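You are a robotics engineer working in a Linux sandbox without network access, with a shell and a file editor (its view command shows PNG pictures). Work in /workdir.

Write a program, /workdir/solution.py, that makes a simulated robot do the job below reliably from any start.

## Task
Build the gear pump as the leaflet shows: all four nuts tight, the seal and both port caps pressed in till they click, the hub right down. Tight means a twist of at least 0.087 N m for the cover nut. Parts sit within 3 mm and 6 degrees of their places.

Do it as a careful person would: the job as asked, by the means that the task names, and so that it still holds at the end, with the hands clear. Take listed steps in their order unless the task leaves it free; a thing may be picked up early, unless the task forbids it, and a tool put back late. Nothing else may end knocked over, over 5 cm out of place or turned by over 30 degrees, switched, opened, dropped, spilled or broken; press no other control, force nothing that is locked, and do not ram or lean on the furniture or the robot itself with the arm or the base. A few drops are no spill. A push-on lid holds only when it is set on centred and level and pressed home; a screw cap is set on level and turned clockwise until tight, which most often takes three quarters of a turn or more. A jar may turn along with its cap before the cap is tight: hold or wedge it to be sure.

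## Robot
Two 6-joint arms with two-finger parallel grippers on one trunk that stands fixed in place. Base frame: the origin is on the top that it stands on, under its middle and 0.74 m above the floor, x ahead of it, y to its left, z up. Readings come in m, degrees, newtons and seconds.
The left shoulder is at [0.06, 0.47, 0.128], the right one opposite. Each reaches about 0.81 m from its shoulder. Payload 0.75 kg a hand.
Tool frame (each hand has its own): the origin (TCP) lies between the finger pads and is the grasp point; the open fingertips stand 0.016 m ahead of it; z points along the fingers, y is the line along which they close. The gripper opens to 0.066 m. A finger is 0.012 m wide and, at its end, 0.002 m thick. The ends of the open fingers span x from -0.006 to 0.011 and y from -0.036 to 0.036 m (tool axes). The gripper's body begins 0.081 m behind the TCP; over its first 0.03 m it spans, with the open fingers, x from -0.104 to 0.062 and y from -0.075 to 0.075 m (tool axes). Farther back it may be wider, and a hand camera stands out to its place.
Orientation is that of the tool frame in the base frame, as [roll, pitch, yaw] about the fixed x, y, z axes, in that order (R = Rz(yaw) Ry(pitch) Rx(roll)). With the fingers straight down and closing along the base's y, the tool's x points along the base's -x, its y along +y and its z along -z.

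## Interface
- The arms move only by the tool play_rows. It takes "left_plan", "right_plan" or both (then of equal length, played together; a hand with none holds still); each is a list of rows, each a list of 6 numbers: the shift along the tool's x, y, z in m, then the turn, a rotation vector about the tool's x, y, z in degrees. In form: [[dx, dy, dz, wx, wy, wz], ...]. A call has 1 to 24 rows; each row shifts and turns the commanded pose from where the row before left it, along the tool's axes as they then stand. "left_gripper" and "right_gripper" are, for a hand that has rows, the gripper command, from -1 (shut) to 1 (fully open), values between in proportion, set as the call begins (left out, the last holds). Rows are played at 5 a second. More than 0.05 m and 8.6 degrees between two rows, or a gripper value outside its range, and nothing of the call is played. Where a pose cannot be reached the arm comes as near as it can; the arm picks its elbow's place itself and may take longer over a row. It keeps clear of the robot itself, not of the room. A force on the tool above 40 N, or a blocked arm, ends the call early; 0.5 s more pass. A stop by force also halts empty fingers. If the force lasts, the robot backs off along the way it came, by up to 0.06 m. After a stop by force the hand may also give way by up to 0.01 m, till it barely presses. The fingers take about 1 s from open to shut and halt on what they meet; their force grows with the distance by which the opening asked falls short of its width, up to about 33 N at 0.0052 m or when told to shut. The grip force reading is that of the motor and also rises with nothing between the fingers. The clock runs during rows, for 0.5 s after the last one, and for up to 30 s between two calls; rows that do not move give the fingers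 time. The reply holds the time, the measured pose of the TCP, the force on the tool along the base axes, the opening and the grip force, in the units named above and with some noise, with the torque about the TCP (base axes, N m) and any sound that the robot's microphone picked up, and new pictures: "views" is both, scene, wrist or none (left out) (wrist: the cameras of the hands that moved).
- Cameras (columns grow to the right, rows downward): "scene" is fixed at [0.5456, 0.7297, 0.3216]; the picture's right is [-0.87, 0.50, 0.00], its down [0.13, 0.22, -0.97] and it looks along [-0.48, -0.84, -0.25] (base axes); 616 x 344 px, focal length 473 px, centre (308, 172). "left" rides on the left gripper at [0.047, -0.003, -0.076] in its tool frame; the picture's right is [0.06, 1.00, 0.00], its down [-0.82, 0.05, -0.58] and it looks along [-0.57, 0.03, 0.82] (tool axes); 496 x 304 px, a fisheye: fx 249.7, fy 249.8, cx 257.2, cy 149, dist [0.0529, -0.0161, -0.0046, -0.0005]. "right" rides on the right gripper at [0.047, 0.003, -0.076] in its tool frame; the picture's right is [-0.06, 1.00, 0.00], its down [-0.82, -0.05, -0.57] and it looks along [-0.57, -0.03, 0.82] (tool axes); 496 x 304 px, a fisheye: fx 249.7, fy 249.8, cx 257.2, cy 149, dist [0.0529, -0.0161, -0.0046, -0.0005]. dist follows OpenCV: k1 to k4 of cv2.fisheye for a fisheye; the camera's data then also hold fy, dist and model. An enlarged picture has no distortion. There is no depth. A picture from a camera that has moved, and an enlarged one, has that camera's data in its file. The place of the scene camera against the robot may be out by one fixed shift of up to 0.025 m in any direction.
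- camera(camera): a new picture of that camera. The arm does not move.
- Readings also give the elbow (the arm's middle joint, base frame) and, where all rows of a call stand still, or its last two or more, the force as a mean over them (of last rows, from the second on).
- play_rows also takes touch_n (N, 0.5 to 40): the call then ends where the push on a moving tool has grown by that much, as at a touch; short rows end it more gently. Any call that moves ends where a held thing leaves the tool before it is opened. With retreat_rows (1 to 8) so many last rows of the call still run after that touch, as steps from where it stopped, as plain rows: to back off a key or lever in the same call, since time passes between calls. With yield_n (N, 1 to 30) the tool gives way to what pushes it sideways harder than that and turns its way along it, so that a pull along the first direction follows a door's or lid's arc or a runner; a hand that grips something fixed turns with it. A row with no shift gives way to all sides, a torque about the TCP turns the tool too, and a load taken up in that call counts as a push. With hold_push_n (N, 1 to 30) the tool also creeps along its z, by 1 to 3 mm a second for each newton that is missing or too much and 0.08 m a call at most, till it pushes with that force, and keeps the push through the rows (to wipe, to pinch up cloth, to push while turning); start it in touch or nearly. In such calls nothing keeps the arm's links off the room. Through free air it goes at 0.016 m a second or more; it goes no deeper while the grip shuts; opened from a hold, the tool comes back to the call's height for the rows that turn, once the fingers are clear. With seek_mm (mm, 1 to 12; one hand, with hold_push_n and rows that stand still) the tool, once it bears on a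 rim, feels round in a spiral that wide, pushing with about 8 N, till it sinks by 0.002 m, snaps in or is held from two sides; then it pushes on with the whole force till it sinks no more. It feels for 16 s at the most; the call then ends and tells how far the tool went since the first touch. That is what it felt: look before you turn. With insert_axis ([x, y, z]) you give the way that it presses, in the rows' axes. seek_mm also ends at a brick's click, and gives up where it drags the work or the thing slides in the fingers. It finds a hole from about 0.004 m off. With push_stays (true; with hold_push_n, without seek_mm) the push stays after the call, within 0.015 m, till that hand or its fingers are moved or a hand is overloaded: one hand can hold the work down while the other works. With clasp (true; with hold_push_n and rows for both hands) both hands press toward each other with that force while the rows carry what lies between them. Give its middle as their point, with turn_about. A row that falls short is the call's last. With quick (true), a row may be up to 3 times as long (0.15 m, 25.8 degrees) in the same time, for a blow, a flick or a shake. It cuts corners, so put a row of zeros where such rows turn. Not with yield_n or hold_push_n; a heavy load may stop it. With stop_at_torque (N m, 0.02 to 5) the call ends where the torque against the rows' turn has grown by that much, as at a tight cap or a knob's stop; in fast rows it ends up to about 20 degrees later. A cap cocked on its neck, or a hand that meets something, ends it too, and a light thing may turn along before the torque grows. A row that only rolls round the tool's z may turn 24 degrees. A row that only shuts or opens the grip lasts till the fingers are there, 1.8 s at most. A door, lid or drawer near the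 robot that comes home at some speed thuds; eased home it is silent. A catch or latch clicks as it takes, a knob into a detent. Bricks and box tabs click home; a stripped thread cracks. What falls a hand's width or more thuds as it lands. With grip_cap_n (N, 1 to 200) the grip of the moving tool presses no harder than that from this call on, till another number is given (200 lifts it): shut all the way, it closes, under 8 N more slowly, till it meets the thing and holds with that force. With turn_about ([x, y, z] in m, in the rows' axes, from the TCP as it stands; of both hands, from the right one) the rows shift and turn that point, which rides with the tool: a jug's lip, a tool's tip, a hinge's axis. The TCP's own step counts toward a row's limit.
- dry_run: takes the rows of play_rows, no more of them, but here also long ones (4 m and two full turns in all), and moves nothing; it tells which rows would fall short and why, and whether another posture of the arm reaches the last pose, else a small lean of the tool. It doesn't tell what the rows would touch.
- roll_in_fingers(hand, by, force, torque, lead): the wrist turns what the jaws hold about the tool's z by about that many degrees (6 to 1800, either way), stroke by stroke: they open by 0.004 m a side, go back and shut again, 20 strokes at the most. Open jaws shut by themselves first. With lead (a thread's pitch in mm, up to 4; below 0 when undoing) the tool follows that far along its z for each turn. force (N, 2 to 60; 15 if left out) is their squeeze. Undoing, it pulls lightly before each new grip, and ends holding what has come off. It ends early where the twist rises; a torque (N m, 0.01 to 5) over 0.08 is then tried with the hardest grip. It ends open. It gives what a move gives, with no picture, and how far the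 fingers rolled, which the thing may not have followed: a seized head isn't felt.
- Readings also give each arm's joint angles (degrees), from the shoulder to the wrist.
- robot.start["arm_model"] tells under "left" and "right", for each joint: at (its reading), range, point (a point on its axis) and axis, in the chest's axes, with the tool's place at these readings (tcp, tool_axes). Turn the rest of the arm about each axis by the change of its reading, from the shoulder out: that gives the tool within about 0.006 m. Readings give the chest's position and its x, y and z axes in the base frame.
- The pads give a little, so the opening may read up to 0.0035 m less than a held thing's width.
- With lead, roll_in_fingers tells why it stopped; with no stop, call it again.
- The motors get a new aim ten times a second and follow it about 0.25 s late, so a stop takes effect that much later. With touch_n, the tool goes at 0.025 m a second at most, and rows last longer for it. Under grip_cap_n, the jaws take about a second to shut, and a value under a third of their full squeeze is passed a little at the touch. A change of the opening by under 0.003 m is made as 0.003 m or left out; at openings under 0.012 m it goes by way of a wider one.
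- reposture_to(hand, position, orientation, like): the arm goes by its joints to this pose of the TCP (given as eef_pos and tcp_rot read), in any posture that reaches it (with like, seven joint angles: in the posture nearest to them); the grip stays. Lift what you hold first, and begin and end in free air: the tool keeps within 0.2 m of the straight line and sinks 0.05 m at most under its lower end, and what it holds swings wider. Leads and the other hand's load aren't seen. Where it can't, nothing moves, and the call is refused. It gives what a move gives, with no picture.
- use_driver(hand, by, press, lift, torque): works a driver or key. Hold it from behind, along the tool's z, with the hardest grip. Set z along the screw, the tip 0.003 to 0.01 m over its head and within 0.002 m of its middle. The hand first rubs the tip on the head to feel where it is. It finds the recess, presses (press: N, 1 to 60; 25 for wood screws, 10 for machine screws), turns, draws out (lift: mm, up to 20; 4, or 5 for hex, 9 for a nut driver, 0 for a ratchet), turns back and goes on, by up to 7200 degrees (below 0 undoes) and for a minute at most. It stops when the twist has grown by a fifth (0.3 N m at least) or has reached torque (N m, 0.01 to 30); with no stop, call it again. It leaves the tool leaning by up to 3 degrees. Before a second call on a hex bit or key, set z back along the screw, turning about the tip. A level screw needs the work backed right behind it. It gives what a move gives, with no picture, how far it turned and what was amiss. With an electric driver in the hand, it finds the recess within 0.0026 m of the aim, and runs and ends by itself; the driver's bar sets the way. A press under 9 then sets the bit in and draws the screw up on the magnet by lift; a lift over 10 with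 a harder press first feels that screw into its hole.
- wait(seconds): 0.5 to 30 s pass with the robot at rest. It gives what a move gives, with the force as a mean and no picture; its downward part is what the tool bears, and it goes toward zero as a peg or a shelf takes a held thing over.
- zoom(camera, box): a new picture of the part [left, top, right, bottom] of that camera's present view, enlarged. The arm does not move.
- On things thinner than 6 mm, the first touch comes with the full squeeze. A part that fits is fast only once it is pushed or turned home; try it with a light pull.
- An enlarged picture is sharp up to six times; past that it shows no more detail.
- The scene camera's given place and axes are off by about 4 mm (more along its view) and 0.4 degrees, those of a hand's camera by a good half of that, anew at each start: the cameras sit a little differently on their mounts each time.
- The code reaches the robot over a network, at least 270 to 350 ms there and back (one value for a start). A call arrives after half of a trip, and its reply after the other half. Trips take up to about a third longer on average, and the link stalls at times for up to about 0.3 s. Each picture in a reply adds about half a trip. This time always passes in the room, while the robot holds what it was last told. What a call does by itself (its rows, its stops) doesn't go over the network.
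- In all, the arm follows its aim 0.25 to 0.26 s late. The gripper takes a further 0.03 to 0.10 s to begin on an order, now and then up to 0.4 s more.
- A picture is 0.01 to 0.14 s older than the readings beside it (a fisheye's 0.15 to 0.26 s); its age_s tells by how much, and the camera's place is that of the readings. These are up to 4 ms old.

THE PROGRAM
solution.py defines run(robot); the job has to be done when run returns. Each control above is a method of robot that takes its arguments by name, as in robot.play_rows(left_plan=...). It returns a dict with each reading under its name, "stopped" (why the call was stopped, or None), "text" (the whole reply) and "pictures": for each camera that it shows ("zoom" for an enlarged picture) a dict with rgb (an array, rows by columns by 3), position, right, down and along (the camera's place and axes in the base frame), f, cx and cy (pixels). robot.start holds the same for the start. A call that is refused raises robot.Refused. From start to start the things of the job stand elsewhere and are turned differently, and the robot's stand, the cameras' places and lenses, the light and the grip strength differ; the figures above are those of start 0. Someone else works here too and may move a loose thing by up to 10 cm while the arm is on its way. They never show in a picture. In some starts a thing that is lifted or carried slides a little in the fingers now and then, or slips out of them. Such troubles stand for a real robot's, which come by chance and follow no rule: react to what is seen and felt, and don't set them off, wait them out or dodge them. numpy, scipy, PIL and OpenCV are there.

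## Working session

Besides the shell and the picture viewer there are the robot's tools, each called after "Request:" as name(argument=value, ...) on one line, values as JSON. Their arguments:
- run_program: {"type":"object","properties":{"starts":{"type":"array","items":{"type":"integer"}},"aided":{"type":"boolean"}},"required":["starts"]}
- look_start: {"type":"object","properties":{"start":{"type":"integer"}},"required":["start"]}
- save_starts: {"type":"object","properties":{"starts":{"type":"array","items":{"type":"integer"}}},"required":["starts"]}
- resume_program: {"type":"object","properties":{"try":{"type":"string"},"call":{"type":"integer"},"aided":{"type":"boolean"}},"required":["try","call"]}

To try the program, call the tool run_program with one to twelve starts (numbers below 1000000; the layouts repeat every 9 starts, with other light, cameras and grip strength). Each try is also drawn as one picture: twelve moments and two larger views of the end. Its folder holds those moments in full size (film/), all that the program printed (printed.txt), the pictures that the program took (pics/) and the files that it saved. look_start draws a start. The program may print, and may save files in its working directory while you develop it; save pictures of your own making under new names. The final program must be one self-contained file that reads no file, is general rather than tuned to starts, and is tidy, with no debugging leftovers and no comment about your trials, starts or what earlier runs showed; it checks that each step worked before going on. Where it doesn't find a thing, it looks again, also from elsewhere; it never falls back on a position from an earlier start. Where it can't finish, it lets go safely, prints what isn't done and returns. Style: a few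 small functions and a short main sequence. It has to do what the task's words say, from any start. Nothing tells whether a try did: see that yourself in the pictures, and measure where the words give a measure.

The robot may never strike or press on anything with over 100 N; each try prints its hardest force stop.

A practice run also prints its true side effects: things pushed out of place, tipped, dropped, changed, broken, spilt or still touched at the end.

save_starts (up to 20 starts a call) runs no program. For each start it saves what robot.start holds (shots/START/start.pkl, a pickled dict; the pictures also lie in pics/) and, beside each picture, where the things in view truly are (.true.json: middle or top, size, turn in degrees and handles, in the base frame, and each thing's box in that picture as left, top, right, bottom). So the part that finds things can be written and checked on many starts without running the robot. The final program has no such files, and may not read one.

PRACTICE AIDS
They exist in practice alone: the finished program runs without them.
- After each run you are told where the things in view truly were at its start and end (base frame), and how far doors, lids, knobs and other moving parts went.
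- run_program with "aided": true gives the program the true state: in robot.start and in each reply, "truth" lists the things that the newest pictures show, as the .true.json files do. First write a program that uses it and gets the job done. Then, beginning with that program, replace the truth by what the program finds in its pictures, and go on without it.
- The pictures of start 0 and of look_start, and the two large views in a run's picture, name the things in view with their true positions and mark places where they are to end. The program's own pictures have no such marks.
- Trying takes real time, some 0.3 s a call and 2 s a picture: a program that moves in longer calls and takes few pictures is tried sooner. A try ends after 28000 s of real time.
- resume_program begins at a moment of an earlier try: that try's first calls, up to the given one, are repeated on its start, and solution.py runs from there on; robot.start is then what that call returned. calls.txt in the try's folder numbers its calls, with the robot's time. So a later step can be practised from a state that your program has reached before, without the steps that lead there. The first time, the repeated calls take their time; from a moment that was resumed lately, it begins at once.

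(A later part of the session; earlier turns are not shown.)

```bash
cd /workdir; cat src/60_pick*
```

```text
# ---------------------------------------------------------------- finding and taking the parts

ROUND, BACKWARD = range(0, 360, 15), (-28,)


@dataclass(eq=False)
class Part:
    """A kind of part, with its width between the fingers and the height of their tips above its foot."""
    name: str
    shape: Shape
    width: float
    tips: float
    sure: float             # the support at which a picture is taken to show it
    grips: tuple = ROUND    # the directions that the tool's x may take in the part's frame
    leans: tuple = (0, -14, 14, -26, 26)
    rests: tuple = (0,)     # the heights above the bench at which it may be found
    pad: float = 3.0        # where along the tool's x it is held
    play: float = 0.0       # by how much it is turned when it does not go in
    squeeze: float = 200.0
    hue: int = None         # its strongest colour channel, if it is reddish or blue
    ends: tuple = (0,)      # how far from its middle it may be held
    lean_cost: float = 2.5  # how many degrees of the wrist's swing it is worth to save one of lean
    fallen: object = None   # the same thing lying on its side
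    upright: tuple = ()     # to stand that up: where it is held, the tool's lean at the end, and its middle's height

    @property
    def large(self):
        return self.width > 50


def grasp(part, place, grip, height=0.0):
    """The tool's pose in that grip, or that high above it."""
    turn, lean, end = grip
    return place @ downward(*polar(-end, turn), part.tips + height, turn, lean) @ pose(x=-part.pad)


def look_at(arm, shape, place, margin=12, screens=()):
    return arm.look(place @ pose(z=shape.top / 2), max(shape.radius, shape.top / 2) + margin, screens)


def at_height(view, shape, place, height):
    """The place at that height where the shape's top would show in the same spot of the picture."""
    sight = apply(place, (0, 0, shape.top)) - view.camera[:3, 3]
    return pose(*sight * (height - place[2, 3]) / sight[2]) @ place


def by_fixture(arm, place):
    return norm((place - arm.places[FIXTURE])[:2, 3]) < 100


def headroom(arm, place):
    """How far what is at that place has to rise to get over the studs and the shaft, if it is near them."""
    return by_fixture(arm, place) * ((arm.places[FIXTURE] - place)[2, 3] + SHAFT_TOP + 3)


def coloured(view, part, place):
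    """Whether what shows at that place has the part's colour, if it has one."""
    if part.hue is None:
        return True
    colour = np.median(sample(view.rgb, view.project(place, part.shape.edges[None, :, :3] * (0.8, 0.8, 1)))[0], 0)
    return colour[part.hue] > max(1.45 * colour[2 - part.hue], colour[1])


def recognise_slab(view, shape, guess, reach):
    """Finds a layer of the pump, which may lie askew on something, and tells it from the other layers."""
    guesses = variants(guess, np.arange(-6, 7, 1.5), (-3, 0, 3))
    support, place = view.search(shape, guesses, [3, 3, 3, 0.2, 0.2, 8], reach)
    if support < 0.88:
        tilts = [pose(wy=tilt) for tilt in range(-24, 25, 8)] + [pose(wx=tilt) for tilt in (-15, -7, 7, 15)]
        guesses = [way @ tilt for way in variants(guess, (-3, 0, 3), (-6, 0, 6)) for tilt in tilts]
        askew = view.search(shape, guesses, [3, 3, 5, 6, 6, 4], reach, count=8)
        support, place = askew if askew[0] > support + 0.05 else (support, place)
    rivals = [view.support(rival, way) for rival in (PLATE, CASE, COVER) if rival is not shape
              for way in variants(place, (0, 180), [shape.top - rival.top])]
    return support * (support > max(rivals)), place


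def recognise_small(view, shape, guess, reach, heights):
    """Finds an upright part at the height of the guess or at one of the others."""
    heights = [guess[2, 3]] + [height for height in heights if abs(height - guess[2, 3]) > 3]
    turns = range(0, 360, 5) if shape is HUB else (-9, -3, 3, 9) if shape.period else (0,)
    spread = [3, 3, 0.4, 0.2, 0.2, 8]
    fits = [view.search(shape, variants(at_height(view, shape, guess, z), turns), spread, reach) for z in heights]
    support, place = max(fits, key=lambda fit: fit[0] + 0.03 * (fit is fits[0]))
    if shape is HUB:
        place = max(variants(place, (0, 120, 240)), key=lambda way: view.support(HUB_FLAT, way))
    rival = {DRIVE: IDLER, IDLER: DRIVE}.get(shape)
    return support * (rival is None or support > view.support(rival, place)), place


def recognise_steel(view, shape, guess, reach):
    """Finds a part that lies at the height of the guess. Its support is how much greyer it is than its surroundings."""
    _, place = sweep([view], shape, guess[2, 3], guess[:2, 3], reach, 1)[0]
    grey = shape.features(sample(view.rgb, view.project(place, shape.points[None])))[0, :, 0]
    shown = view.shows(place, shape.points)
    inside, outside = (grey[shown & side].sum() / max((shown & side).sum(), 0.7 * side.sum())
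                       for side in (shape.inside, ~shape.inside))
    ways = variants(place, range(0, 360, shape.period))
    return inside - outside, max(ways, key=lambda way: way[:3, 0] @ guess[:3, 0])


def recognise(arm, view, part, guess, reach):
    """The support for the part within reach of the guess, and its place."""
    if isinstance(part.shape, Steel):
        return recognise_steel(view, part.shape, guess, reach)
    if part.large:
        support, place = recognise_slab(view, part.shape, guess, reach)
    else:
        floor = arm.bench(*guess[:2, 3])
        heights = np.add(part.rests, floor) if guess[2, 3] < floor + 20 else []
        support, place = recognise_small(view, part.shape, guess, reach, heights)
    return support * coloured(view, part, place), place


def built_in(job, arm, part, place):
    """Whether that place lies inside the pump as far as it is built, or over one of the part's seats."""
    x, y, z = (inv(arm.places[FIXTURE]) @ place)[:3, 3]
    seats = [step.seat for step in STEPS if step.part is part]
    return abs(x) < 28 and abs(y) < 47 and z < job.top() - 3 or any(np.hypot(x - a, y - b) < 6 for a, b, _ in seats)


def spot(job, arm, view, part, centre, radius):
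    """The places where a picture from high up shows the part lying loose: first a layer that is in the way."""
    areas, places = [(arm.bench(*centre) + rest, centre, radius) for rest in part.rests], []
    if arm.last_seen is not None and by_fixture(arm, arm.last_seen):
        areas.append((arm.places[FIXTURE][2, 3] + job.top(), arm.places[FIXTURE][:2, 3], 60))
    leads = [lead for area in areas for lead in sweep([view], part.shape, *area, 3 if part.large else 5)]
    for _, guess in sorted(leads, key=first, reverse=True)[:4 if part.large else 12]:
        support, place = recognise(arm, view, part, guess, 5)
        apart = all(norm((place - other)[:3, 3]) > 5 for _, other in places)
        if support > part.sure and apart and not built_in(job, arm, part, place):
            places.append((support + (part.large and by_fixture(arm, place)), place))
    return [place for _, place in sorted(places, key=first, reverse=True)]


def lookouts(arm, part):
    """The middles and radii of the pictures in which to look for the part, the likeliest first."""
    hints = [] if arm.last_seen is None else [arm.last_seen[:2, 3]]
    if part.shape is NUT:
        hints += [apply(arm.places[NUT_TRAY], (10, y, 0))[:2] for y in (-47, 47)]
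    if part.width > 25:
        return [(centre, 230) for centre in hints + [(x, arm.sign * y) for x, y in BENCH]]
    tiles = [np.array([x, arm.sign * y]) for x in range(-10, 360, 120) for y in range(-80, 410, 120)]
    tiles.sort(key=lambda tile: min((norm(tile - hint) for hint in hints), default=0))
    return [(centre, 72 + part.shape.top / 3) for centre in hints + tiles]


def leads(job, arm, part):
    """Places where the part may be, each with the way it lies. It looks round only as far as it has to."""
    if arm.last_seen is None and job.slots.get(part.shape):
        tray_shape, slot = job.slots[part.shape].pop(0)
        arm.last_seen = arm.places[tray_shape] @ slot
        yield part, arm.last_seen
    for centre, radius in lookouts(arm, part):
        for _ in range(3):
            view, seen = look_down(arm, *centre, radius), False
            for kind in filter(None, (part, part.fallen)):
                for place in spot(job, arm, view, kind, centre, radius):
                    seen = True
                    yield kind, place
            if not seen:
                break


def rod(place, top, radius):
    """An obstacle: the pose of its top, its half sizes, and the radius by which it reaches beyond them."""
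    return place @ pose(z=top), (0, 0), radius


def box(place, top, shape):
    return place @ pose(z=top), shape.edges[:, :2].max(0) - 6, 6


def gap(points, obstacle):
    """How far those of the points that are no higher than the obstacle stay clear of it."""
    top, half, radius = obstacle
    points = apply(inv(top), points)
    return np.min(norm((abs(points[points[:, 2] < 1, :2]) - half).clip(min=0), axis=1) - radius, initial=9)


def obstacles(job, arm, view, place):
    """What stands near a part, leaving out what it lies on or in."""
    pump = job.screens(arm)
    found = [box(at, -11 if shape is FIXTURE else shape.top, shape) for shape, at in arm.places.items()]
    found += [box(at, shape.face + 0.5, shape) for shape, at in pump[1:]]
    found += [rod(at @ pose(x, y), top + 1, radius + 1) for shape, at in pump for x, y, radius, _, top in shape.rods]
    if GEAR_TRAY in arm.places:
        found += [rod(arm.places[GEAR_TRAY] @ slot, top, radius) for shape in (DOWEL, DRIVE, IDLER, SEAL)
                  for _, slot in job.slots[shape] for top, radius in ((shape.top, 6), (shape.face, shape.radius))]
    if NUT_TRAY in arm.places:
        tray_place = arm.places[NUT_TRAY]
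        found += [rod(tray_place @ pose(side * x, y), top, radius) for x, y in PEGS for side in (1, -1)
                  for radius, top in ((5.3 - 0.7 * side, 16), (2.7, 23))]
        found += [rod(other, shape.top, shape.radius) for shape, least in ((NUT, 0.7), (FALLEN_NUT, 0.55))
                  for score, other in sweep([view], shape, tray_place[2, 3] + 8, place[:2, 3], 22) if score > least]
    found = [obstacle for obstacle in found if gap([(*place[:2, 3], -20)], obstacle) > 0]
    return found + [rod(bump, 3, 4) for bump in arm.bumps]


def clearance(tool, opening, others):
    """The least gap between the hand and these obstacles, with a margin round the fingers' roots."""
    corners = np.array([finger(opening, side, up) for side in (1, -1) for up in (*range(0, 20, 2), *range(20, 95, 5))])
    corners[..., :2] *= 1 + (-10 - corners[..., 2:]).clip(0, 40) / 250
    body = [(x, y, -81) for x in np.linspace(-104, 62, 14) for y in np.linspace(-75, 75, 13)]
    camera = [(x, y, 0.7 * x - 105) for x in range(35, 70, 6) for y in range(-24, 25, 6)]
    points = apply(tool, np.vstack([*np.vstack(np.linspace(corners[:, :2], corners[:, 2:], 7)), body, camera]))
    return min([9.0] + [gap(points, obstacle) for obstacle in others])


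def choose_grip(arm, part, place, seat, opening, others):
    """The grip that suits the part's place and its seat best, of those that the arm can take."""
    options = []
    for grip in product(part.grips, part.leans, part.ends):
        swing = abs(wrap(yaw(place) + grip[0] - arm.facing))
        swing += abs(wrap(yaw(seat) + grip[0] - arm.facing, part.shape.period or 1))
        free = clearance(grasp(part, place, grip), opening, others)
        cost = swing + part.lean_cost * abs(grip[1]) + 8 * abs(grip[2]) + 80 * max(2.5 - free, 0)
        if free > (-1 if part.large else -5):
            options += [(cost, grip, 7), (cost + 75, grip, 3)]
    return next((grip for _, grip, room in sorted(options)[:80]
                 if arm.reaches(arm.route(grasp(part, place, grip)), room)), None)


def squared(held, part):
    """The part's place in the fingers once they have centred it and lie flat on it."""
    upright = pose(wx=180) @ held
    lean = np.degrees(np.arctan2(upright[0, 2], upright[2, 2]))
    turn = yaw(pose(wy=-lean) @ upright)
    if part.grips is not ROUND:
        turn = min((-grip for grip in part.grips), key=lambda way: abs(wrap(way - turn)))
    return pose(wx=180) @ pose(upright[0, 3], 0, upright[2, 3], wy=lean) @ pose(wz=turn)


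def rise(arm):
    arm.move(pose(z=max(SAFE_Z - 5 + TIP - arm.tool[2, 3], 10)) @ arm.true_pose(arm.goal), pace=8)


def free_spot(arm, ahead, aside):
    """A place on the bench, that far from the fixture on this arm's side."""
    x, y, _ = apply(arm.places[FIXTURE], (ahead, aside * arm.sign, 0))
    return pose(x, y, arm.bench(x, y))


def drag(arm, part, place, others):
    """Hooks a layer that leaves the fingers no room by a shaft's hole, and pulls it toward the free bench."""
    hole, way = level(place @ pose(0, -GEAR_Y, part.shape.top)), (free_spot(arm, 95, 90) - place)[:3, 3]
    grip = choose_grip(arm, HOOK, hole, hole, 0, others)
    if grip and hole[2, 3] < arm.places[FIXTURE][2, 3] + part.shape.top:
        tool = grasp(HOOK, hole, grip)
        arm.travel(pose(z=25) @ tool, 0)
        arm.arrive(pose(z=12) @ tool)
        arm.move(tool, pose(*way / max(1, norm(way) / 100)) @ tool, pace=3)
        rise(arm)


def approach(job, arm, part, guess, seat, opening):
    """Looks at the guess from above, then from close by. Gives the part's place and a grip for it."""
    shape, over = part.shape, part.shape.top - part.tips + 3
    grip = choose_grip(arm, part, guess, seat, opening, [])
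    if grip is None:
        return None
    above = max(over + 14, headroom(arm, guess) - part.tips)
    arm.travel(grasp(part, guess, grip, above + 8), OPEN)
    view = look_at(arm, shape, guess, 24)
    support, place = recognise(arm, view, part, guess, 10)
    if support <= part.sure:
        return None
    others = obstacles(job, arm, view, place)
    grip = choose_grip(arm, part, place, seat, opening, others)
    if grip is None:
        if part.large:
            drag(arm, part, place, others)
        return None
    arm.move(grasp(part, place, grip, above), opening=opening)
    arm.arrive(grasp(part, place, grip, over), 1.0)
    view = look_at(arm, shape, place)
    support, place = (recognise_steel(view, shape, place, 3) if isinstance(shape, Steel)
                      else view.search(shape, [place], [2, 2, 0.4, 0.2, 0.2, 3], 3))
    return (place, grip) if support > 0.8 * part.sure else None


def descend(arm, part, place, grip):
    """Brings the open fingers down round the part in short moves, unless they meet something."""
    ends = apply(grasp(part, place, grip), [(part.pad, side * arm.opening / 2, TIP) for side in (1, -1)])
    spare = max(arm.bench(*place[:2, 3]) + 0.5 - ends[:, 2].min(), 0) * (part.tips < 0)
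    for height in np.arange(0, part.shape.top - part.tips, 7.5)[::-1] + spare:
        tool = grasp(part, place, grip, height)
        arm.move(tool, pace=3)
        if 2 < arm.miss(tool)[2] < 6:
            arm.move(tool, push=3)
        if arm.miss(tool)[2] > 2.5 - min(part.tips, 0) / 2:
            arm.shun()
            return False
    return True


def pick(job, arm, part, guess, seat):
    """Takes the part if it is near the guess, in a grip that suits the seat."""
    opening = OPEN if part.large else part.width + (12 if part.grips is ROUND else 7)
    place, grip = approach(job, arm, part, guess, seat, opening) or (None, None)
    if grip is None:
        return False
    arm.last_seen = place
    if descend(arm, part, place, grip):
        arm.grip(0, part.squeeze)
        if -3.5 < arm.opening - part.width < 1.5:
            arm.part, arm.held, arm.clicked = part, squared(inv(arm.tool) @ place, part), False
            arm.move(pose(z=max(25, headroom(arm, place))) @ arm.true_pose(arm.goal), pace=4)
            return True
        arm.grip(opening)
    arm.move(pose(z=part.shape.top - part.tips + 5) @ grasp(part, place, grip), pace=5)
    return False


def let_go(arm, room=8):
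    width, arm.part, arm.last_seen = arm.part.width, None, arm.tool @ arm.held
    arm.grip(min(width + room, OPEN))


def put_down(arm, tool):
    """Lowers what the hand holds to that pose, where it rests on the bench, and leaves it there."""
    arm.travel(pose(z=25) @ tool)
    arm.move(tool, pace=2)
    let_go(arm, 20)
    rise(arm)


def stand_up(job, arm):
    """Turns a fallen part up on its end, on the free bench by the fixture. That takes a grip that leans far back."""
    part, free = arm.part, free_spot(arm, 52, 97)
    end, lean, height = part.upright
    if part.leans != BACKWARD:
        lying = free @ pose(wz=-20 * arm.sign) @ pose(end)
        put_down(arm, arm.placing(lying @ pose(z=4, wy=-4)))
        if not pick(job, arm, replace(part, grips=(0,), leans=BACKWARD, ends=(end,)), lying, free):
            return free
    tool = downward(*free[:2, 3], 0, 0, lean)
    put_down(arm, pose(*free[:3, 3] + (0, 0, height) - apply(tool @ arm.held, (0, 0, part.tips + 3))) @ tool)
    return free


def fetch(job, arm, part, seat):
    """Finds and takes the part, unless the hand has it. One that lies on its side is stood up first."""
    for _ in range(5):
        if not arm.part and not any(pick(job, arm, kind, guess, seat) for kind, guess in leads(job, arm, part)):
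            break
        if arm.part is part:
            return
        arm.last_seen = stand_up(job, arm)
        pick(job, arm, part, arm.last_seen, seat)
    raise Trouble(f"no {part.name} could be found and taken")
```

```bash
cd /workdir; cat src/80_job*; cat src/70_fit*
```

```text
# ---------------------------------------------------------------- the job

class Job:
    """The arms, what is still in the trays, and what has been fitted (in the fixture's frame)."""

    def __init__(self, robot):
        self.arms = {side: Arm(robot, side) for side in ("left", "right")}
        self.busy, self.fitted, self.slots = None, {}, {}
        for tray_shape, slots in SLOTS.items():
            for shape, slot in slots:
                self.slots.setdefault(shape, []).append((tray_shape, slot))

    def use(self, side):
        """Parks the other arm and gives this one; with no side, parks both."""
        if self.busy and self.busy.side != side:
            self.busy.travel(downward(300, 430 * self.busy.sign, 200, self.busy.facing), OPEN)
        self.busy = self.arms.get(side)
        return self.busy

    def top(self):
        """The height of the uppermost layer."""
        return max((step.seat[2] + step.part.shape.top for step in self.fitted if step.part.large), default=0)

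    def screens(self, arm):
        base = arm.places[FIXTURE]
        return [(FIXTURE, base)] + [(step.part.shape, base @ place) for step, place in self.fitted.items()]


def look_over(arm, shape, seat, side=0, screens=()):
    arm.travel(downward(*seat[:2, 3], SAFE_Z - 5, arm.facing + side) @ pose(x=10), OPEN)
    return look_at(arm, shape, seat, 20, screens)


def find_seat(job, arm, step):
    """The step's seat as this arm finds it. The idler is turned to mesh with the drive gear, the hub to its flat."""
    seat = arm.places[FIXTURE] @ pose(*step.seat)
    if step.part is IDLER_GEAR:
        return seat @ pose(wz=15 - next(yaw(place) for done, place in job.fitted.items() if done.part is DRIVE_GEAR))
    if step.part is COUPLING_HUB:
        guesses = variants(seat, range(0, 360, 4))
        _, end = look_over(arm, SHAFT_END, seat).search(SHAFT_END, guesses, [0.5, 0.5, 0.5, 0.3, 0.3, 4], 1.6, count=8)
        return pose(*seat[:3, 3], wz=yaw(end))
    return seat


def inspect(job, arm, step, seat):
    """Looks at the seat, from a second side if need be. Gives the part's place if it is seen on the seat's axis."""
    shape = step.part.shape
    turns = range(-30, 30, 3) if shape is NUT else range(-15, 16, 3) if shape in (IDLER, DRIVE, HUB) else (0,)
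    for side in 0, 45:
        view = look_over(arm, shape, seat, side, job.screens(arm))
        guesses = variants(seat, turns, np.arange(0, step.mouth + 1, 2))
        support, place = view.search(shape, guesses, [0.5, 0.5, 2, 0.3, 0.3, 4], 0.8)
        if support > 0.47 and (place - seat)[2, 3] > -2.5 and coloured(view, step.part, place):
            return place
    return None


def work(job, arm, step, seat, place):
    """Does what is left of the step, given the part's place if it is over the seat. Tells whether all went well."""
    try:
        arm.resync()
        if place is None:
            fetch(job, arm, step.part, seat)
        elif not step.finish and not pick(job, arm, step.part, place, seat):
            raise Trouble(f"the {step.part.name} sticks above its seat")
        if arm.part:
            insert(arm, step, seat)
        if step.finish:
            step.finish(arm, step.part, seat)
        return True
    except Trouble as trouble:
        print(f"{trouble}; trying again")
        return False


def install(job, step):
    """Does one step till the part is seen to sit on its seat."""
    arm, place = job.use(step.side), None
    seat, arm.last_seen, arm.bumps = find_seat(job, arm, step), None, []
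    for _ in range(5):
        done = work(job, arm, step, seat, place)
        if not arm.part and arm.opening < 14:
            arm.grip(18)
        rise(arm)
        place = None if arm.part else inspect(job, arm, step, seat)
        if place is not None and (place - seat)[2, 3] < 5.5 and (done or not step.finish):
            job.fitted[step] = inv(arm.places[FIXTURE]) @ pose(*seat[:3, 3], wz=yaw(place))
            return
    raise Trouble(f"the {step.part.name} could not be fitted")


def withdraw(job):
    """Puts back what a hand still holds, and parks the arms."""
    arm = job.busy
    if arm.part:
        put_down(arm, arm.placing(arm.last_seen))
    job.use(None)


def run(robot):
    job = Job(robot)
    try:
        for side in job.arms:
            survey(job.use(side))
        for step in STEPS:
            install(job, step)
    except (Trouble, robot.Refused) as trouble:
        print(f"Stopped: {trouble}. Not fitted:", ", ".join(step.part.name for step in STEPS if step not in job.fitted))
    try:
        withdraw(job)
    except (Trouble, robot.Refused) as trouble:
        print(f"The arm could not be parked: {trouble}")
# ---------------------------------------------------------------- fitting the parts

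HOPS = [(0, 0, 0), (1, 0, 0), (-1, 0, 0), (0, 0, 1), (0, 0, -1), (0, 1, 0), (0, -1, 0), (1, 1, -1), (-1, -1, 1),
        (1, -1, 1), (-1, 1, -1), (2, 0, 0), (-2, 0, 0), (0, 0, 2), (0, 0, -2)]


@dataclass(eq=False)
class Step:
    """Where a part's foot belongs in the fixture, and how far above that it first meets something and is let go."""
    side: str
    part: Part
    seat: tuple
    mouth: float
    stop: float
    home: object = None     # what is done before it is let go
    finish: object = None   # and after
    hover: float = 5.0      # how far above the mouth it has room to be lined up


def look_in_hand(arm, grasped):
    """Corrects the held part's place in the fingers by a picture: it may have slid or swung between them."""
    shape, pads, fits = arm.part.shape, pose(arm.part.pad, 0, TIP - 4), []
    view = look_at(arm, shape, arm.tool @ grasped, 16)
    for swing in 0, -6, 6, -11, 11, -16, 16:
        for slide in 0, -2.5, 2.5, 5, 7.5:
            guess = view.tool @ pads @ pose(z=slide, wy=swing) @ inv(pads) @ grasped
            place = view.fit(shape, guess, [0.4, 0.3, 1.2, 0.3, 1.5, 2.5], 0.7, view.tool @ pads)[0]
            shift = norm((inv(view.tool) @ place @ inv(grasped) @ pads - pads)[:3, 3])
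            fits.append((view.support(shape, place) - 0.02 * shift - 0.12 * (swing != 0), place))
    arm.held = inv(view.tool) @ max(fits, key=first)[1]


def lower(arm, seat, mouth, stop):
    """Takes the held part down its seat's axis, with a push where it binds. Tells whether it got to the stop."""
    height, pace = max(mouth - 5.5, stop), 1.5
    while True:
        tool = arm.placing(seat, height)
        arm.move(tool, pace=pace)
        entered = arm.height_over(seat) < mouth - 2.5
        if arm.miss(tool)[2] > 2 and (entered or arm.reading("force") < 5):
            arm.move(tool, push=max(13 - arm.miss(tool)[2], 3) if entered else 3)
            arm.move(tool, pace=pace)
        if arm.miss(tool)[2] > 2.5 or height == stop:
            return arm.miss(tool)[2] <= 2.5
        height, pace = max(height - 12, stop), 2.2


def best_turn(arm, seat):
    """The seat turned, within the held part's symmetry, to where the arm is at ease and clear of the robot."""
    period, facing = arm.part.shape.period or 15, arm.facing + (15 if arm.part.shape is NUT else 0)
    ways = sorted(variants(seat, range(0, 360, period)), key=lambda way: abs(wrap(yaw(arm.placing(way)) - facing)))
    return next((way for way in ways[:1 + 100 // period] if arm.reaches(arm.route(arm.placing(way)), 8)), ways[0])


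def insert(arm, step, seat):
    """Feels the held part onto its seat, beside the first aim if need be, and lets it go there."""
    part, grasped, seat = step.part, arm.held, best_turn(arm, seat)
    hover = step.mouth + step.hover
    arm.travel(arm.placing(seat, max(hover + 10, STUD_TOP + 5 - step.seat[2] - part.tips)))
    for along, across, turn in HOPS:
        look_in_hand(arm, grasped)
        aim = pose(*apply(pose(wz=yaw(arm.tool)), (along, across, 0))) @ seat @ pose(wz=turn * part.play)
        arm.arrive(arm.placing(aim, hover))
        if lower(arm, aim, step.mouth, step.stop):
            if step.home:
                step.home(arm, aim)
            return let_go(arm)
        arm.move(arm.placing(aim, hover + 4), pace=4)
    raise Trouble(f"the {part.name} does not go in")


def settle(arm, seat):
    """Sets the part down with a light push."""
    arm.move(arm.placing(seat), push=6)
    arm.move(arm.placing(seat, arm.height_over(seat)))


def press(arm, part, seat):
    """Presses the part in with a fingertip on either side of its middle, harder each time, till it clicks."""
    tool = downward(*seat[:2, 3], seat[2, 3] + part.shape.top, arm.facing) @ pose(x=-3.5)
    arm.move(pose(z=28) @ tool, pace=4)
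    arm.grip(17.3 if part.shape is SEAL else 8)
    arm.arrive(pose(z=21) @ tool)
    height = 6.5
    for force in 9, 14, 19, 24, 29, 33, 33:
        arm.move(pose(z=height) @ tool, pace=1.5, push=force)
        height = arm.miss(tool)[2] - 0.5
        if arm.clicked:
            break
    arm.move(pose(z=height + 5) @ tool, pace=2)
    if not arm.clicked:
        raise Trouble(f"the {part.name} does not click")


def start_thread(arm, seat):
    arm.move(arm.placing(seat, 6), pace=1, push=3)
    arm.roll(wrap(yaw(arm.tool) - 60))
    arm.turned = 0


def screw(arm, part, seat):
    """Runs the nut down with the fingers, half a turn at a time, till it is so tight that it forces them apart."""
    arm.move(downward(*seat[:2, 3], seat[2, 3] + 5.5, 60), pace=2, opening=18)
    arm.way = np.full(6, 0.5)
    arm.play([arm.goal + arm.lag(arm.goal)])
    idle, twists, width = [0.07], [0], part.width
    for _ in range(20):
        arm.roll(-180)
        arm.grip(0)
        width, end = min(width, arm.opening), arm.turned + 180
        while arm.turned < end:
            by = 180 if arm.turned < 1980 else 30 if twists[-1] < 0.04 else 10 if max(twists[-3:]) < 0.11 else 5
            by = min(by, end - arm.turned)
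            arm.turned += by
            arm.roll(by)
            twists.append(arm.reading("wrist_torque") - np.median(idle))
            if twists[-1] > 0.18 or max(twists[-3:]) > 0.08 and arm.opening > width + 0.6:
                arm.roll(-3)
                return arm.grip(18)
            if twists[-1] < 0.04:
                idle.append(arm.reading("wrist_torque"))
        arm.grip(18)
    raise Trouble("the nut does not come tight")


LAYER = dict(sure=0.75, grips=(90, 270), ends=(0, 22, -22), play=0.8)
LYING = dict(sure=0.45, grips=(0, 180), leans=(-8, -20), rests=(0, 6.5, 17))
LYING_DOWEL = Part("dowel", FALLEN_DOWEL, 8, 2, pad=0, upright=(19, 62, 22.5), **LYING)
LYING_DRIVE = Part("drive gear", FALLEN_DRIVE, 12, 6, upright=(0, 68, 55.5), **LYING)
LYING_IDLER = Part("idler gear", FALLEN_IDLER, 12, 11, ends=(19,), upright=(19, 62, 21.5), **LYING)
LYING_NUT = Part("nut", FALLEN_NUT, 10.4, 2.5, 0.7, (0, 180), BACKWARD, (8, 0), upright=(0, 38, 6.7))

HOOK = Part("hole", DOWEL, 0, -4, 0, leans=(0,), pad=3.5)
DOWELS = Part("dowel", DOWEL, 8, 32, 0.5, rests=(4, 0, 16), fallen=LYING_DOWEL)
PLATES = Part("wear plate", PLATE, 56, -3, rests=(16, 0), hue=0, **LAYER)
GEAR_CASE = Part("gear case", CASE, 56, 4, **LAYER)
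DRIVE_GEAR = Part("drive gear", DRIVE, 12, 48, 0.5, rests=(4, 0, 16), fallen=LYING_DRIVE)
IDLER_GEAR = Part("idler gear", IDLER, 12, 36, 0.5, rests=(4, 0, 16), play=4, fallen=LYING_IDLER)
FRONT_COVER = Part("front cover", COVER, 56, 4, **LAYER)
WASHERS = Part("washer", WASHER, 16.7, -2.5, 0.7, rests=(16, 8, 0), lean_cost=14)
NUTS = Part("nut", NUT, 10, 1.5, 0.8, range(30, 360, 60), (0,), (8, 16.5, 0), pad=0, fallen=LYING_NUT)
RED_PORT_CAP = Part("red cap", RED_CAP, 15.6, 8, 0.45, rests=(10, 14, 0), hue=0)
BLUE_PORT_CAP = Part("blue cap", BLUE_CAP, 17.6, 8, 0.45, rests=(10, 14, 0), hue=2)
SHAFT_SEAL = Part("seal", SEAL, 22, 8.5, 0.7, rests=(12, 18, 0), squeeze=5, hue=0)
COUPLING_HUB = Part("hub", HUB, 29.3, 4, 0.6, play=5)

STEPS = [
    *(Step("right", DOWELS, (x, 0, -14), 14, 1, settle) for x in (DOWEL_X, -DOWEL_X)),
    Step("right", PLATES, (0, 0, 0), STUD_TOP, 4),
    Step("right", GEAR_CASE, (0, 0, 4), STUD_TOP - 4, 0, settle),
    Step("right", DRIVE_GEAR, (0, 0.3 - GEAR_Y, -9), 20, 1, settle, hover=13),
    Step("right", IDLER_GEAR, (0, GEAR_Y - 0.4, -9), 20, 4, hover=13),
    Step("right", PLATES, (0, 0, 24), SHAFT_TOP - 24, 4),
    Step("left", FRONT_COVER, (0, 0, 28), SHAFT_TOP - 28, 0, settle),
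    *(Step("left", WASHERS, (x, y, 48), STUD_TOP - 48, 6) for x, y in STUDS),
    *(Step("left", NUTS, (x, y, 51), STUD_TOP - 51, 7, start_thread, screw) for x, y in STUDS),
    Step("right", RED_PORT_CAP, (-PORT_X, PORT_Y, 43), 5, 4.5, settle, press),
    Step("right", BLUE_PORT_CAP, (PORT_X, PORT_Y, 43), 5, 4.5, settle, press),
    Step("right", SHAFT_SEAL, (0, -GEAR_Y, 40), SHAFT_TOP - 40, 9.5, finish=press),
    Step("left", COUPLING_HUB, (0, -GEAR_Y, 57.3), SHAFT_TOP - 57.3, 1, settle),
]
```

```bash
cd /workdir; cat src/40_arm*
```

```text
# ---------------------------------------------------------------- moving

SAFE_Z = 120.0
STIFFNESS = np.array([0.75, 5.3, 4.3, 0.2, 1.2, 0.2])
LAG = np.array([[-0.3, -1.7, -0.9, 0.1, 0.0, -0.3], [0.3, -0.35, -0.3, 0.1, 0.0, 0.35]])
RUN_UP = np.array([0.6, 0.8, 1.0, 0.0, -1.8, 1.5])
JOINTS = [0, 1, 3, 4, 5, 6]


def downward(x, y, z, azimuth, lean=0):
    """The tool pointing down with its fingertips at that point, its x axis at that azimuth, and leaning that way."""
    return pose(x, y, z, wz=azimuth) @ pose(wy=lean) @ pose(z=TIP, wx=180)


def rows_between(tools):
    return [(unpose(inv(a) @ b) / [1000, 1000, 1000, 1, 1, 1]).tolist() for a, b in zip(tools, tools[1:])]


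class Arm:
    """One arm. Its readings are corrected by a calibration, and its commands allow for the joints' lag."""

    def __init__(self, robot, side):
        self.robot, self.side = robot, side
        self.sign = 1 if side == "left" else -1
        self.facing = 90 * self.sign
        start = robot.start
        model, chest = start["arm_model"][side], frame(start["chest axes"], start["chest position"])
        self.q = self.goal = self.aim = self.rest = np.array(model["at"])[JOINTS]
        self.limits = np.array(model["range"])[JOINTS]
        self.pivots = apply(chest, np.array(model["point"])[JOINTS] * 1000)
        self.axes = np.array(model["axis"])[JOINTS] @ chest[:3, :3].T
        self.axes /= norm(self.axes, axis=1)[:, None]
        self.rest_tool = chest @ frame(model["tool_axes"], model["tcp"])
        self.lens = {key: value for key, value in start["pictures"][side].items() if key != "rgb"}
        camera = frame([self.lens[axis] for axis in ("right", "down", "along")], self.lens["position"])
        self.given_mount = self.mount = inv(self.rest_tool) @ camera
        self.offset, self.lift = np.zeros(6), 0.0
        self.way, self.trim = np.full(6, 0.5), np.zeros(6)
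        self.sightings, self.places = [], {}
        self.command, self.clicked, self.turned = 1.0, False, 0
        self.part = self.held = self.last_seen = None
        self.bumps = []
        self.read(start)

    def forward(self, q):
        """The tool's pose at these joint angles, and its change with each of them."""
        chain, axes, pivots = np.eye(4), [], []
        for axis, pivot, angle in zip(self.axes, self.pivots, q - self.rest):
            axes.append(chain[:3, :3] @ axis)
            pivots.append(apply(chain, pivot))
            chain = chain @ pose(*pivot, *axis * angle) @ pose(*-pivot)
        tool = chain @ self.rest_tool
        return tool, np.vstack([np.radians(np.cross(axes, tool[:3, 3] - pivots)).T, np.transpose(axes)])

    def inverse(self, tool, q):
        q = np.array(q, float)
        for _ in range(40):
            now, slopes = self.forward(q)
            step = np.linalg.lstsq(slopes, np.r_[tool[:3, 3] - now[:3, 3], unpose(tool @ inv(now))[3:]], rcond=1e-4)[0]
            q += step / max(1, abs(step).max() / 25)
            if abs(step).max() < 1e-3:
                break
        q[5] = wrap(q[5])
        return q

    def joints_for(self, tool):
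        return self.inverse(pose(z=-self.lift) @ tool, self.q + self.offset) - self.offset

    def true_pose(self, q):
        return pose(z=self.lift) @ self.forward(q + self.offset)[0]

    @property
    def tool(self):
        return self.true_pose(self.q)

    def lag(self, q):
        """How far the command has to lead each joint, going the way it last went."""
        reach = norm((self.forward(q)[0][:3, 3] - self.pivots[1])[:2])
        return (LAG[0] + self.way * (LAG[1] - LAG[0])) * [1, reach / 490, 1, 1, 1, 1] + self.trim

    def read(self, reply):
        self.reply = reply
        turn = Rotation.from_euler("xyz", reply[f"{self.side}_tcp_rot"], degrees=True).as_matrix()
        angles = np.array(reply[f"{self.side}_joint angles"])[JOINTS]
        self.q = self.inverse(frame(turn.T, reply[f"{self.side}_eef_pos"]), angles)
        self.opening = 1000 * reply[f"{self.side}_gripper_width"]

    def resync(self):
        """Makes the robot's own command a known one again, where the tool now is."""
        self.goal, self.way, self.trim = self.q, np.full(6, 0.5), np.zeros(6)
        self.aim = self.q + self.lag(self.q)
        tool = self.forward(self.aim)[0]
        try:
            self.read(self.robot.reposture_to(
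                hand=self.side, position=(tool[:3, 3] / 1000).tolist(), like=np.insert(self.aim, 2, 0).tolist(),
                orientation=Rotation.from_matrix(tool[:3, :3]).as_euler("xyz", degrees=True).tolist()))
        except self.robot.Refused:
            self.aim = self.q

    def send(self, rows, opening=None, **options):
        if opening is not None:
            self.command = float(np.clip(2 * opening / OPEN - 1, -1, 1))
        self.read(self.robot.play_rows(**{f"{self.side}_plan": rows, f"{self.side}_gripper": self.command}, **options))
        heard = self.reply.get("heard", "")
        self.clicked = "snap" in heard or self.clicked and "pop" not in heard
        reason = self.reply["stopped"] or "out of reach" in self.reply["text"] and "out of reach"
        if reason or self.lost():
            self.resync()
            if self.lost():
                reason, self.last_seen, self.part = f"the {self.part.name} slipped out", self.tool @ self.held, None
            elif "force" in reason:
                self.shun()
            raise Trouble(f"the {self.side} arm had to stop: {reason}")

    def shun(self):
        """Notes that the hand has met something, so that its fingers go elsewhere next time."""
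        self.bumps += [level(self.tool @ pose(3.5, side * (self.opening / 2 + 1), TIP)) for side in (1, -1)]

    def lost(self):
        return self.part is not None and self.opening < self.part.width - 4.5

    def play(self, aims, opening=None):
        """Plays one row to each of these commanded joint angles, and more to the first if a push has to ease off."""
        aims = [*np.linspace(self.aim, aims[0], 2 + int(abs(aims[0] - self.aim).sum() / 4))[1:-1], *aims]
        for start in range(0, len(aims), 24):
            self.send(rows_between([self.forward(q)[0] for q in [self.aim, *aims[start:start + 24]]]), opening)
            self.aim = aims[start:start + 24][-1]

    def grip(self, opening, force=200):
        self.send([[0] * 6], opening, grip_cap_n=force)

    def roll(self, by):
        """Turns the last joint alone, clockwise as seen from behind the hand."""
        count = int(np.ceil(abs(by) / 23))
        self.send([[0, 0, 0, 0, 0, by / count]] * count + [[0] * 6])
        change = np.r_[np.zeros(5), by * np.sign(self.axes[5] @ self.rest_tool[:3, 2])]
        self.aim, self.goal = self.aim + change, self.goal + change

    def course(self, end, pace):
        """The commands that take the tool on a straight line to these joint angles, easing in and out."""
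        start, self.goal = self.goal, end
        self.way = np.where(abs(end - start) > 0.15, end > start, self.way)
        a, b = self.forward(start)[0], self.forward(end)[0]
        turn = max(norm(unpose(inv(a) @ b)[3:]), abs(end[5] - start[5]) + abs(end[0] - start[0]))
        count = int(np.ceil(1.35 * max(norm(b[:3, 3] - a[:3, 3]) / pace, turn / 8))) + 1
        time = np.arange(1, count + 1) / count
        aims = []
        for share in time - 0.3 * np.sin(2 * np.pi * time) / (2 * np.pi):
            q = start + share * (end - start)
            tool = self.forward(q)[0]
            tool[:3, 3] = a[:3, 3] + share * (b[:3, 3] - a[:3, 3])
            q = self.inverse(tool, q)
            aims.append(q + self.lag(q))
        return aims

    def move(self, *tools, pace=30.0, push=0.0, opening=None):
        """Goes through these poses at pace mm a row, and at the last presses down with push newtons."""
        aims = [aim for tool in tools for aim in self.course(self.joints_for(tool), pace)]
        give = np.degrees(self.forward(self.goal)[1][2]) / 1000 / STIFFNESS
        aims += [aims[-1] - force * give for force in np.linspace(0, push, 1 + int(push / 3))]
        self.play(aims, opening)

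    def miss(self, tool):
        """How far the fingertips, or the foot of what they hold, are from their place at this pose."""
        return apply(self.tool - tool, self.held[:3, 3] if self.part else (0, 0, TIP))

    def reading(self, name):
        """The upward part of a force or a torque."""
        return self.reply[f"{self.side}_{name}"][2]

    def placing(self, seat, height=0.0):
        """The tool's pose that puts the held part that high above the seat."""
        return seat @ pose(z=height) @ inv(self.held)

    def height_over(self, seat):
        return (inv(seat) @ self.tool @ self.held)[2, 3]

    def arrive(self, tool, tolerance=0.7):
        """Comes down to the pose with every joint moving the same way each time, till it is met closely."""
        goal, trim = self.joints_for(tool), self.trim
        for attempt in range(6):
            aims = self.course(goal - RUN_UP, 15) + self.course(goal, 2.5)
            self.play(aims + aims[-1:])
            if norm(self.miss(tool) * (1, 1, 0.5)) < tolerance * (1 + attempt / 5):
                return
            if self.miss(tool)[2] > 3 and self.reading("force") > 10:
                self.shun()
                raise Trouble(f"something is in the {self.side} hand's way")
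            self.trim = self.trim + 0.6 * (goal - self.q).clip(-0.8, 0.8)
        if norm(self.miss(tool)) > 3:
            self.trim = trim

    def route(self, tool):
        """The poses that lead up, across in front of the trunk and down to that one."""
        height = SAFE_Z + (max(self.held[2, 3], TIP) if self.part else TIP)
        here, there = [pose(z=max(height - end[2, 3], 0)) @ end for end in (self.tool, tool)]
        stops = [here] if here[2, 3] > self.tool[2, 3] + 1 else []
        back, front = sorted((here, there), key=lambda end: end[0, 3])
        if back[0, 3] < 100 and front[0, 3] - back[0, 3] > 40:
            stops.append(pose(x=0.8 * (front[0, 3] - back[0, 3])) @ back)
        if there[2, 3] > tool[2, 3] + 1:
            stops.append(there)
        return [*stops, tool]

    def travel(self, tool, opening=None):
        self.move(*self.route(tool), opening=opening)

    def reaches(self, tools, room):
        """Whether the arm gets through these poses, with that much room round the last, without meeting the robot."""
        tools = [*tools, *(pose(x, y) @ tools[-1] for x, y in four(room, room))]
        aims = np.array([self.joints_for(tool) for tool in tools])
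        if (aims < self.limits[:, 0] + 4).any() or (aims > self.limits[:, 1] - 4).any() or (aims[:, 4] < 12).any():
            return False
        halves = [q for a, b in zip([self.aim, *aims], aims) for q in ((a + b) / 2, b)]
        rows = rows_between([self.forward(q)[0] for q in [self.aim, *halves]])
        return "short" not in self.robot.dry_run(**{f"{self.side}_plan": rows})["text"]

    def bench(self, x, y):
        """The bench's height there, going by the nearest fixed thing."""
        shape = min(self.places, key=lambda shape: norm(self.places[shape][:2, 3] - (x, y)))
        return self.places[shape][2, 3] - (FIXTURE_Z if shape is FIXTURE else 0)

    def look(self, place, radius, screens=()):
        """An enlarged picture of what lies within radius mm of that place."""
        seen = inv(self.tool @ self.mount) @ place[:, 3]
        half = min(radius / seen[2], 0.7)
        corners = np.array([seen[:2] / seen[2] + np.multiply(side, half) for side in four(1, 1)])
        lens = self.lens
        matrix = np.array([[lens["f"], 0, lens["cx"]], [0, lens["fy"], lens["cy"]], [0, 0, 1]])
        pixels = cv2.fisheye.distortPoints(corners[None], matrix, np.array(lens["dist"], float))[0]
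        low, high = np.sort(pixels, 0)[1].clip(0, (470, 280)), np.sort(pixels, 0)[2].clip(24, (496, 304))
        picture = self.robot.zoom(camera=self.side, box=[int(v) for v in (*low, *high)])["pictures"]["zoom"]
        return self.update(View(picture, self.q, fingers(self.opening)[1], screens))

    def update(self, view):
        """Places a view's camera by the present calibration."""
        view.tool = self.true_pose(view.q)
        view.camera = view.tool @ self.mount
        return view

    def note(self, view, shape, place, information):
        """Keeps a sighting of a fixed thing (of the fingers, if the shape is None) and calibrates anew."""
        variance = inv(information + 1e-4 * np.eye(6)) + np.diag(np.square([0.15, 0.15, 0.2, 0.12, 0.12, 0.08]))
        self.sightings.append((view.q, shape, inv(view.camera) @ place, np.linalg.cholesky(inv(variance)).T))
        if shape:
            self.places.setdefault(shape, level(place))
        self.calibrate()

    def calibrate(self):
        """Finds the joints' offsets, the camera's mount and the fixed things' places that explain all sightings."""
        things = list(self.places)
        heights = [FIXTURE_Z if shape is FIXTURE else 0 for shape in things]

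        def adopt(x):
            self.offset, self.mount, self.lift = x[:6], self.given_mount @ pose(*x[6:12]), x[12]
            self.places = {shape: pose(*spot[:3], wz=spot[3]) for shape, spot in zip(things, x[13:].reshape(-1, 4))}

        def misfit(x):
            adopt(x)
            rows = [x[:13] / np.repeat([3, 2.5, 0.3, 4], [6, 3, 3, 1]), (x[15::4] - heights) / 2.5]
            for q, shape, seen, weight in self.sightings:
                expected = inv(self.true_pose(q)) @ self.places[shape] if shape else np.eye(4)
                rows.append(weight @ unpose(inv(self.mount @ seen) @ expected))
            return np.concatenate(rows)

        guess = [self.offset, unpose(inv(self.given_mount) @ self.mount), [self.lift]]
        x = np.concatenate(guess + [[*place[:3, 3], yaw(place)] for place in self.places.values()])
        for _ in range(2):
            rest = misfit(x)
            slopes = np.stack([misfit(x + step) - rest for step in 0.01 * np.eye(len(x))], 1) / 0.01
            step = np.zeros(len(x))
            for robust in (0, 0.25, 0.25, 0.25):
                weighted = slopes.T / np.sqrt(1 + robust * (rest + slopes @ step) ** 2)
                step = -np.linalg.solve(weighted @ slopes, weighted @ rest)
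            x = x + step
        adopt(x)
```

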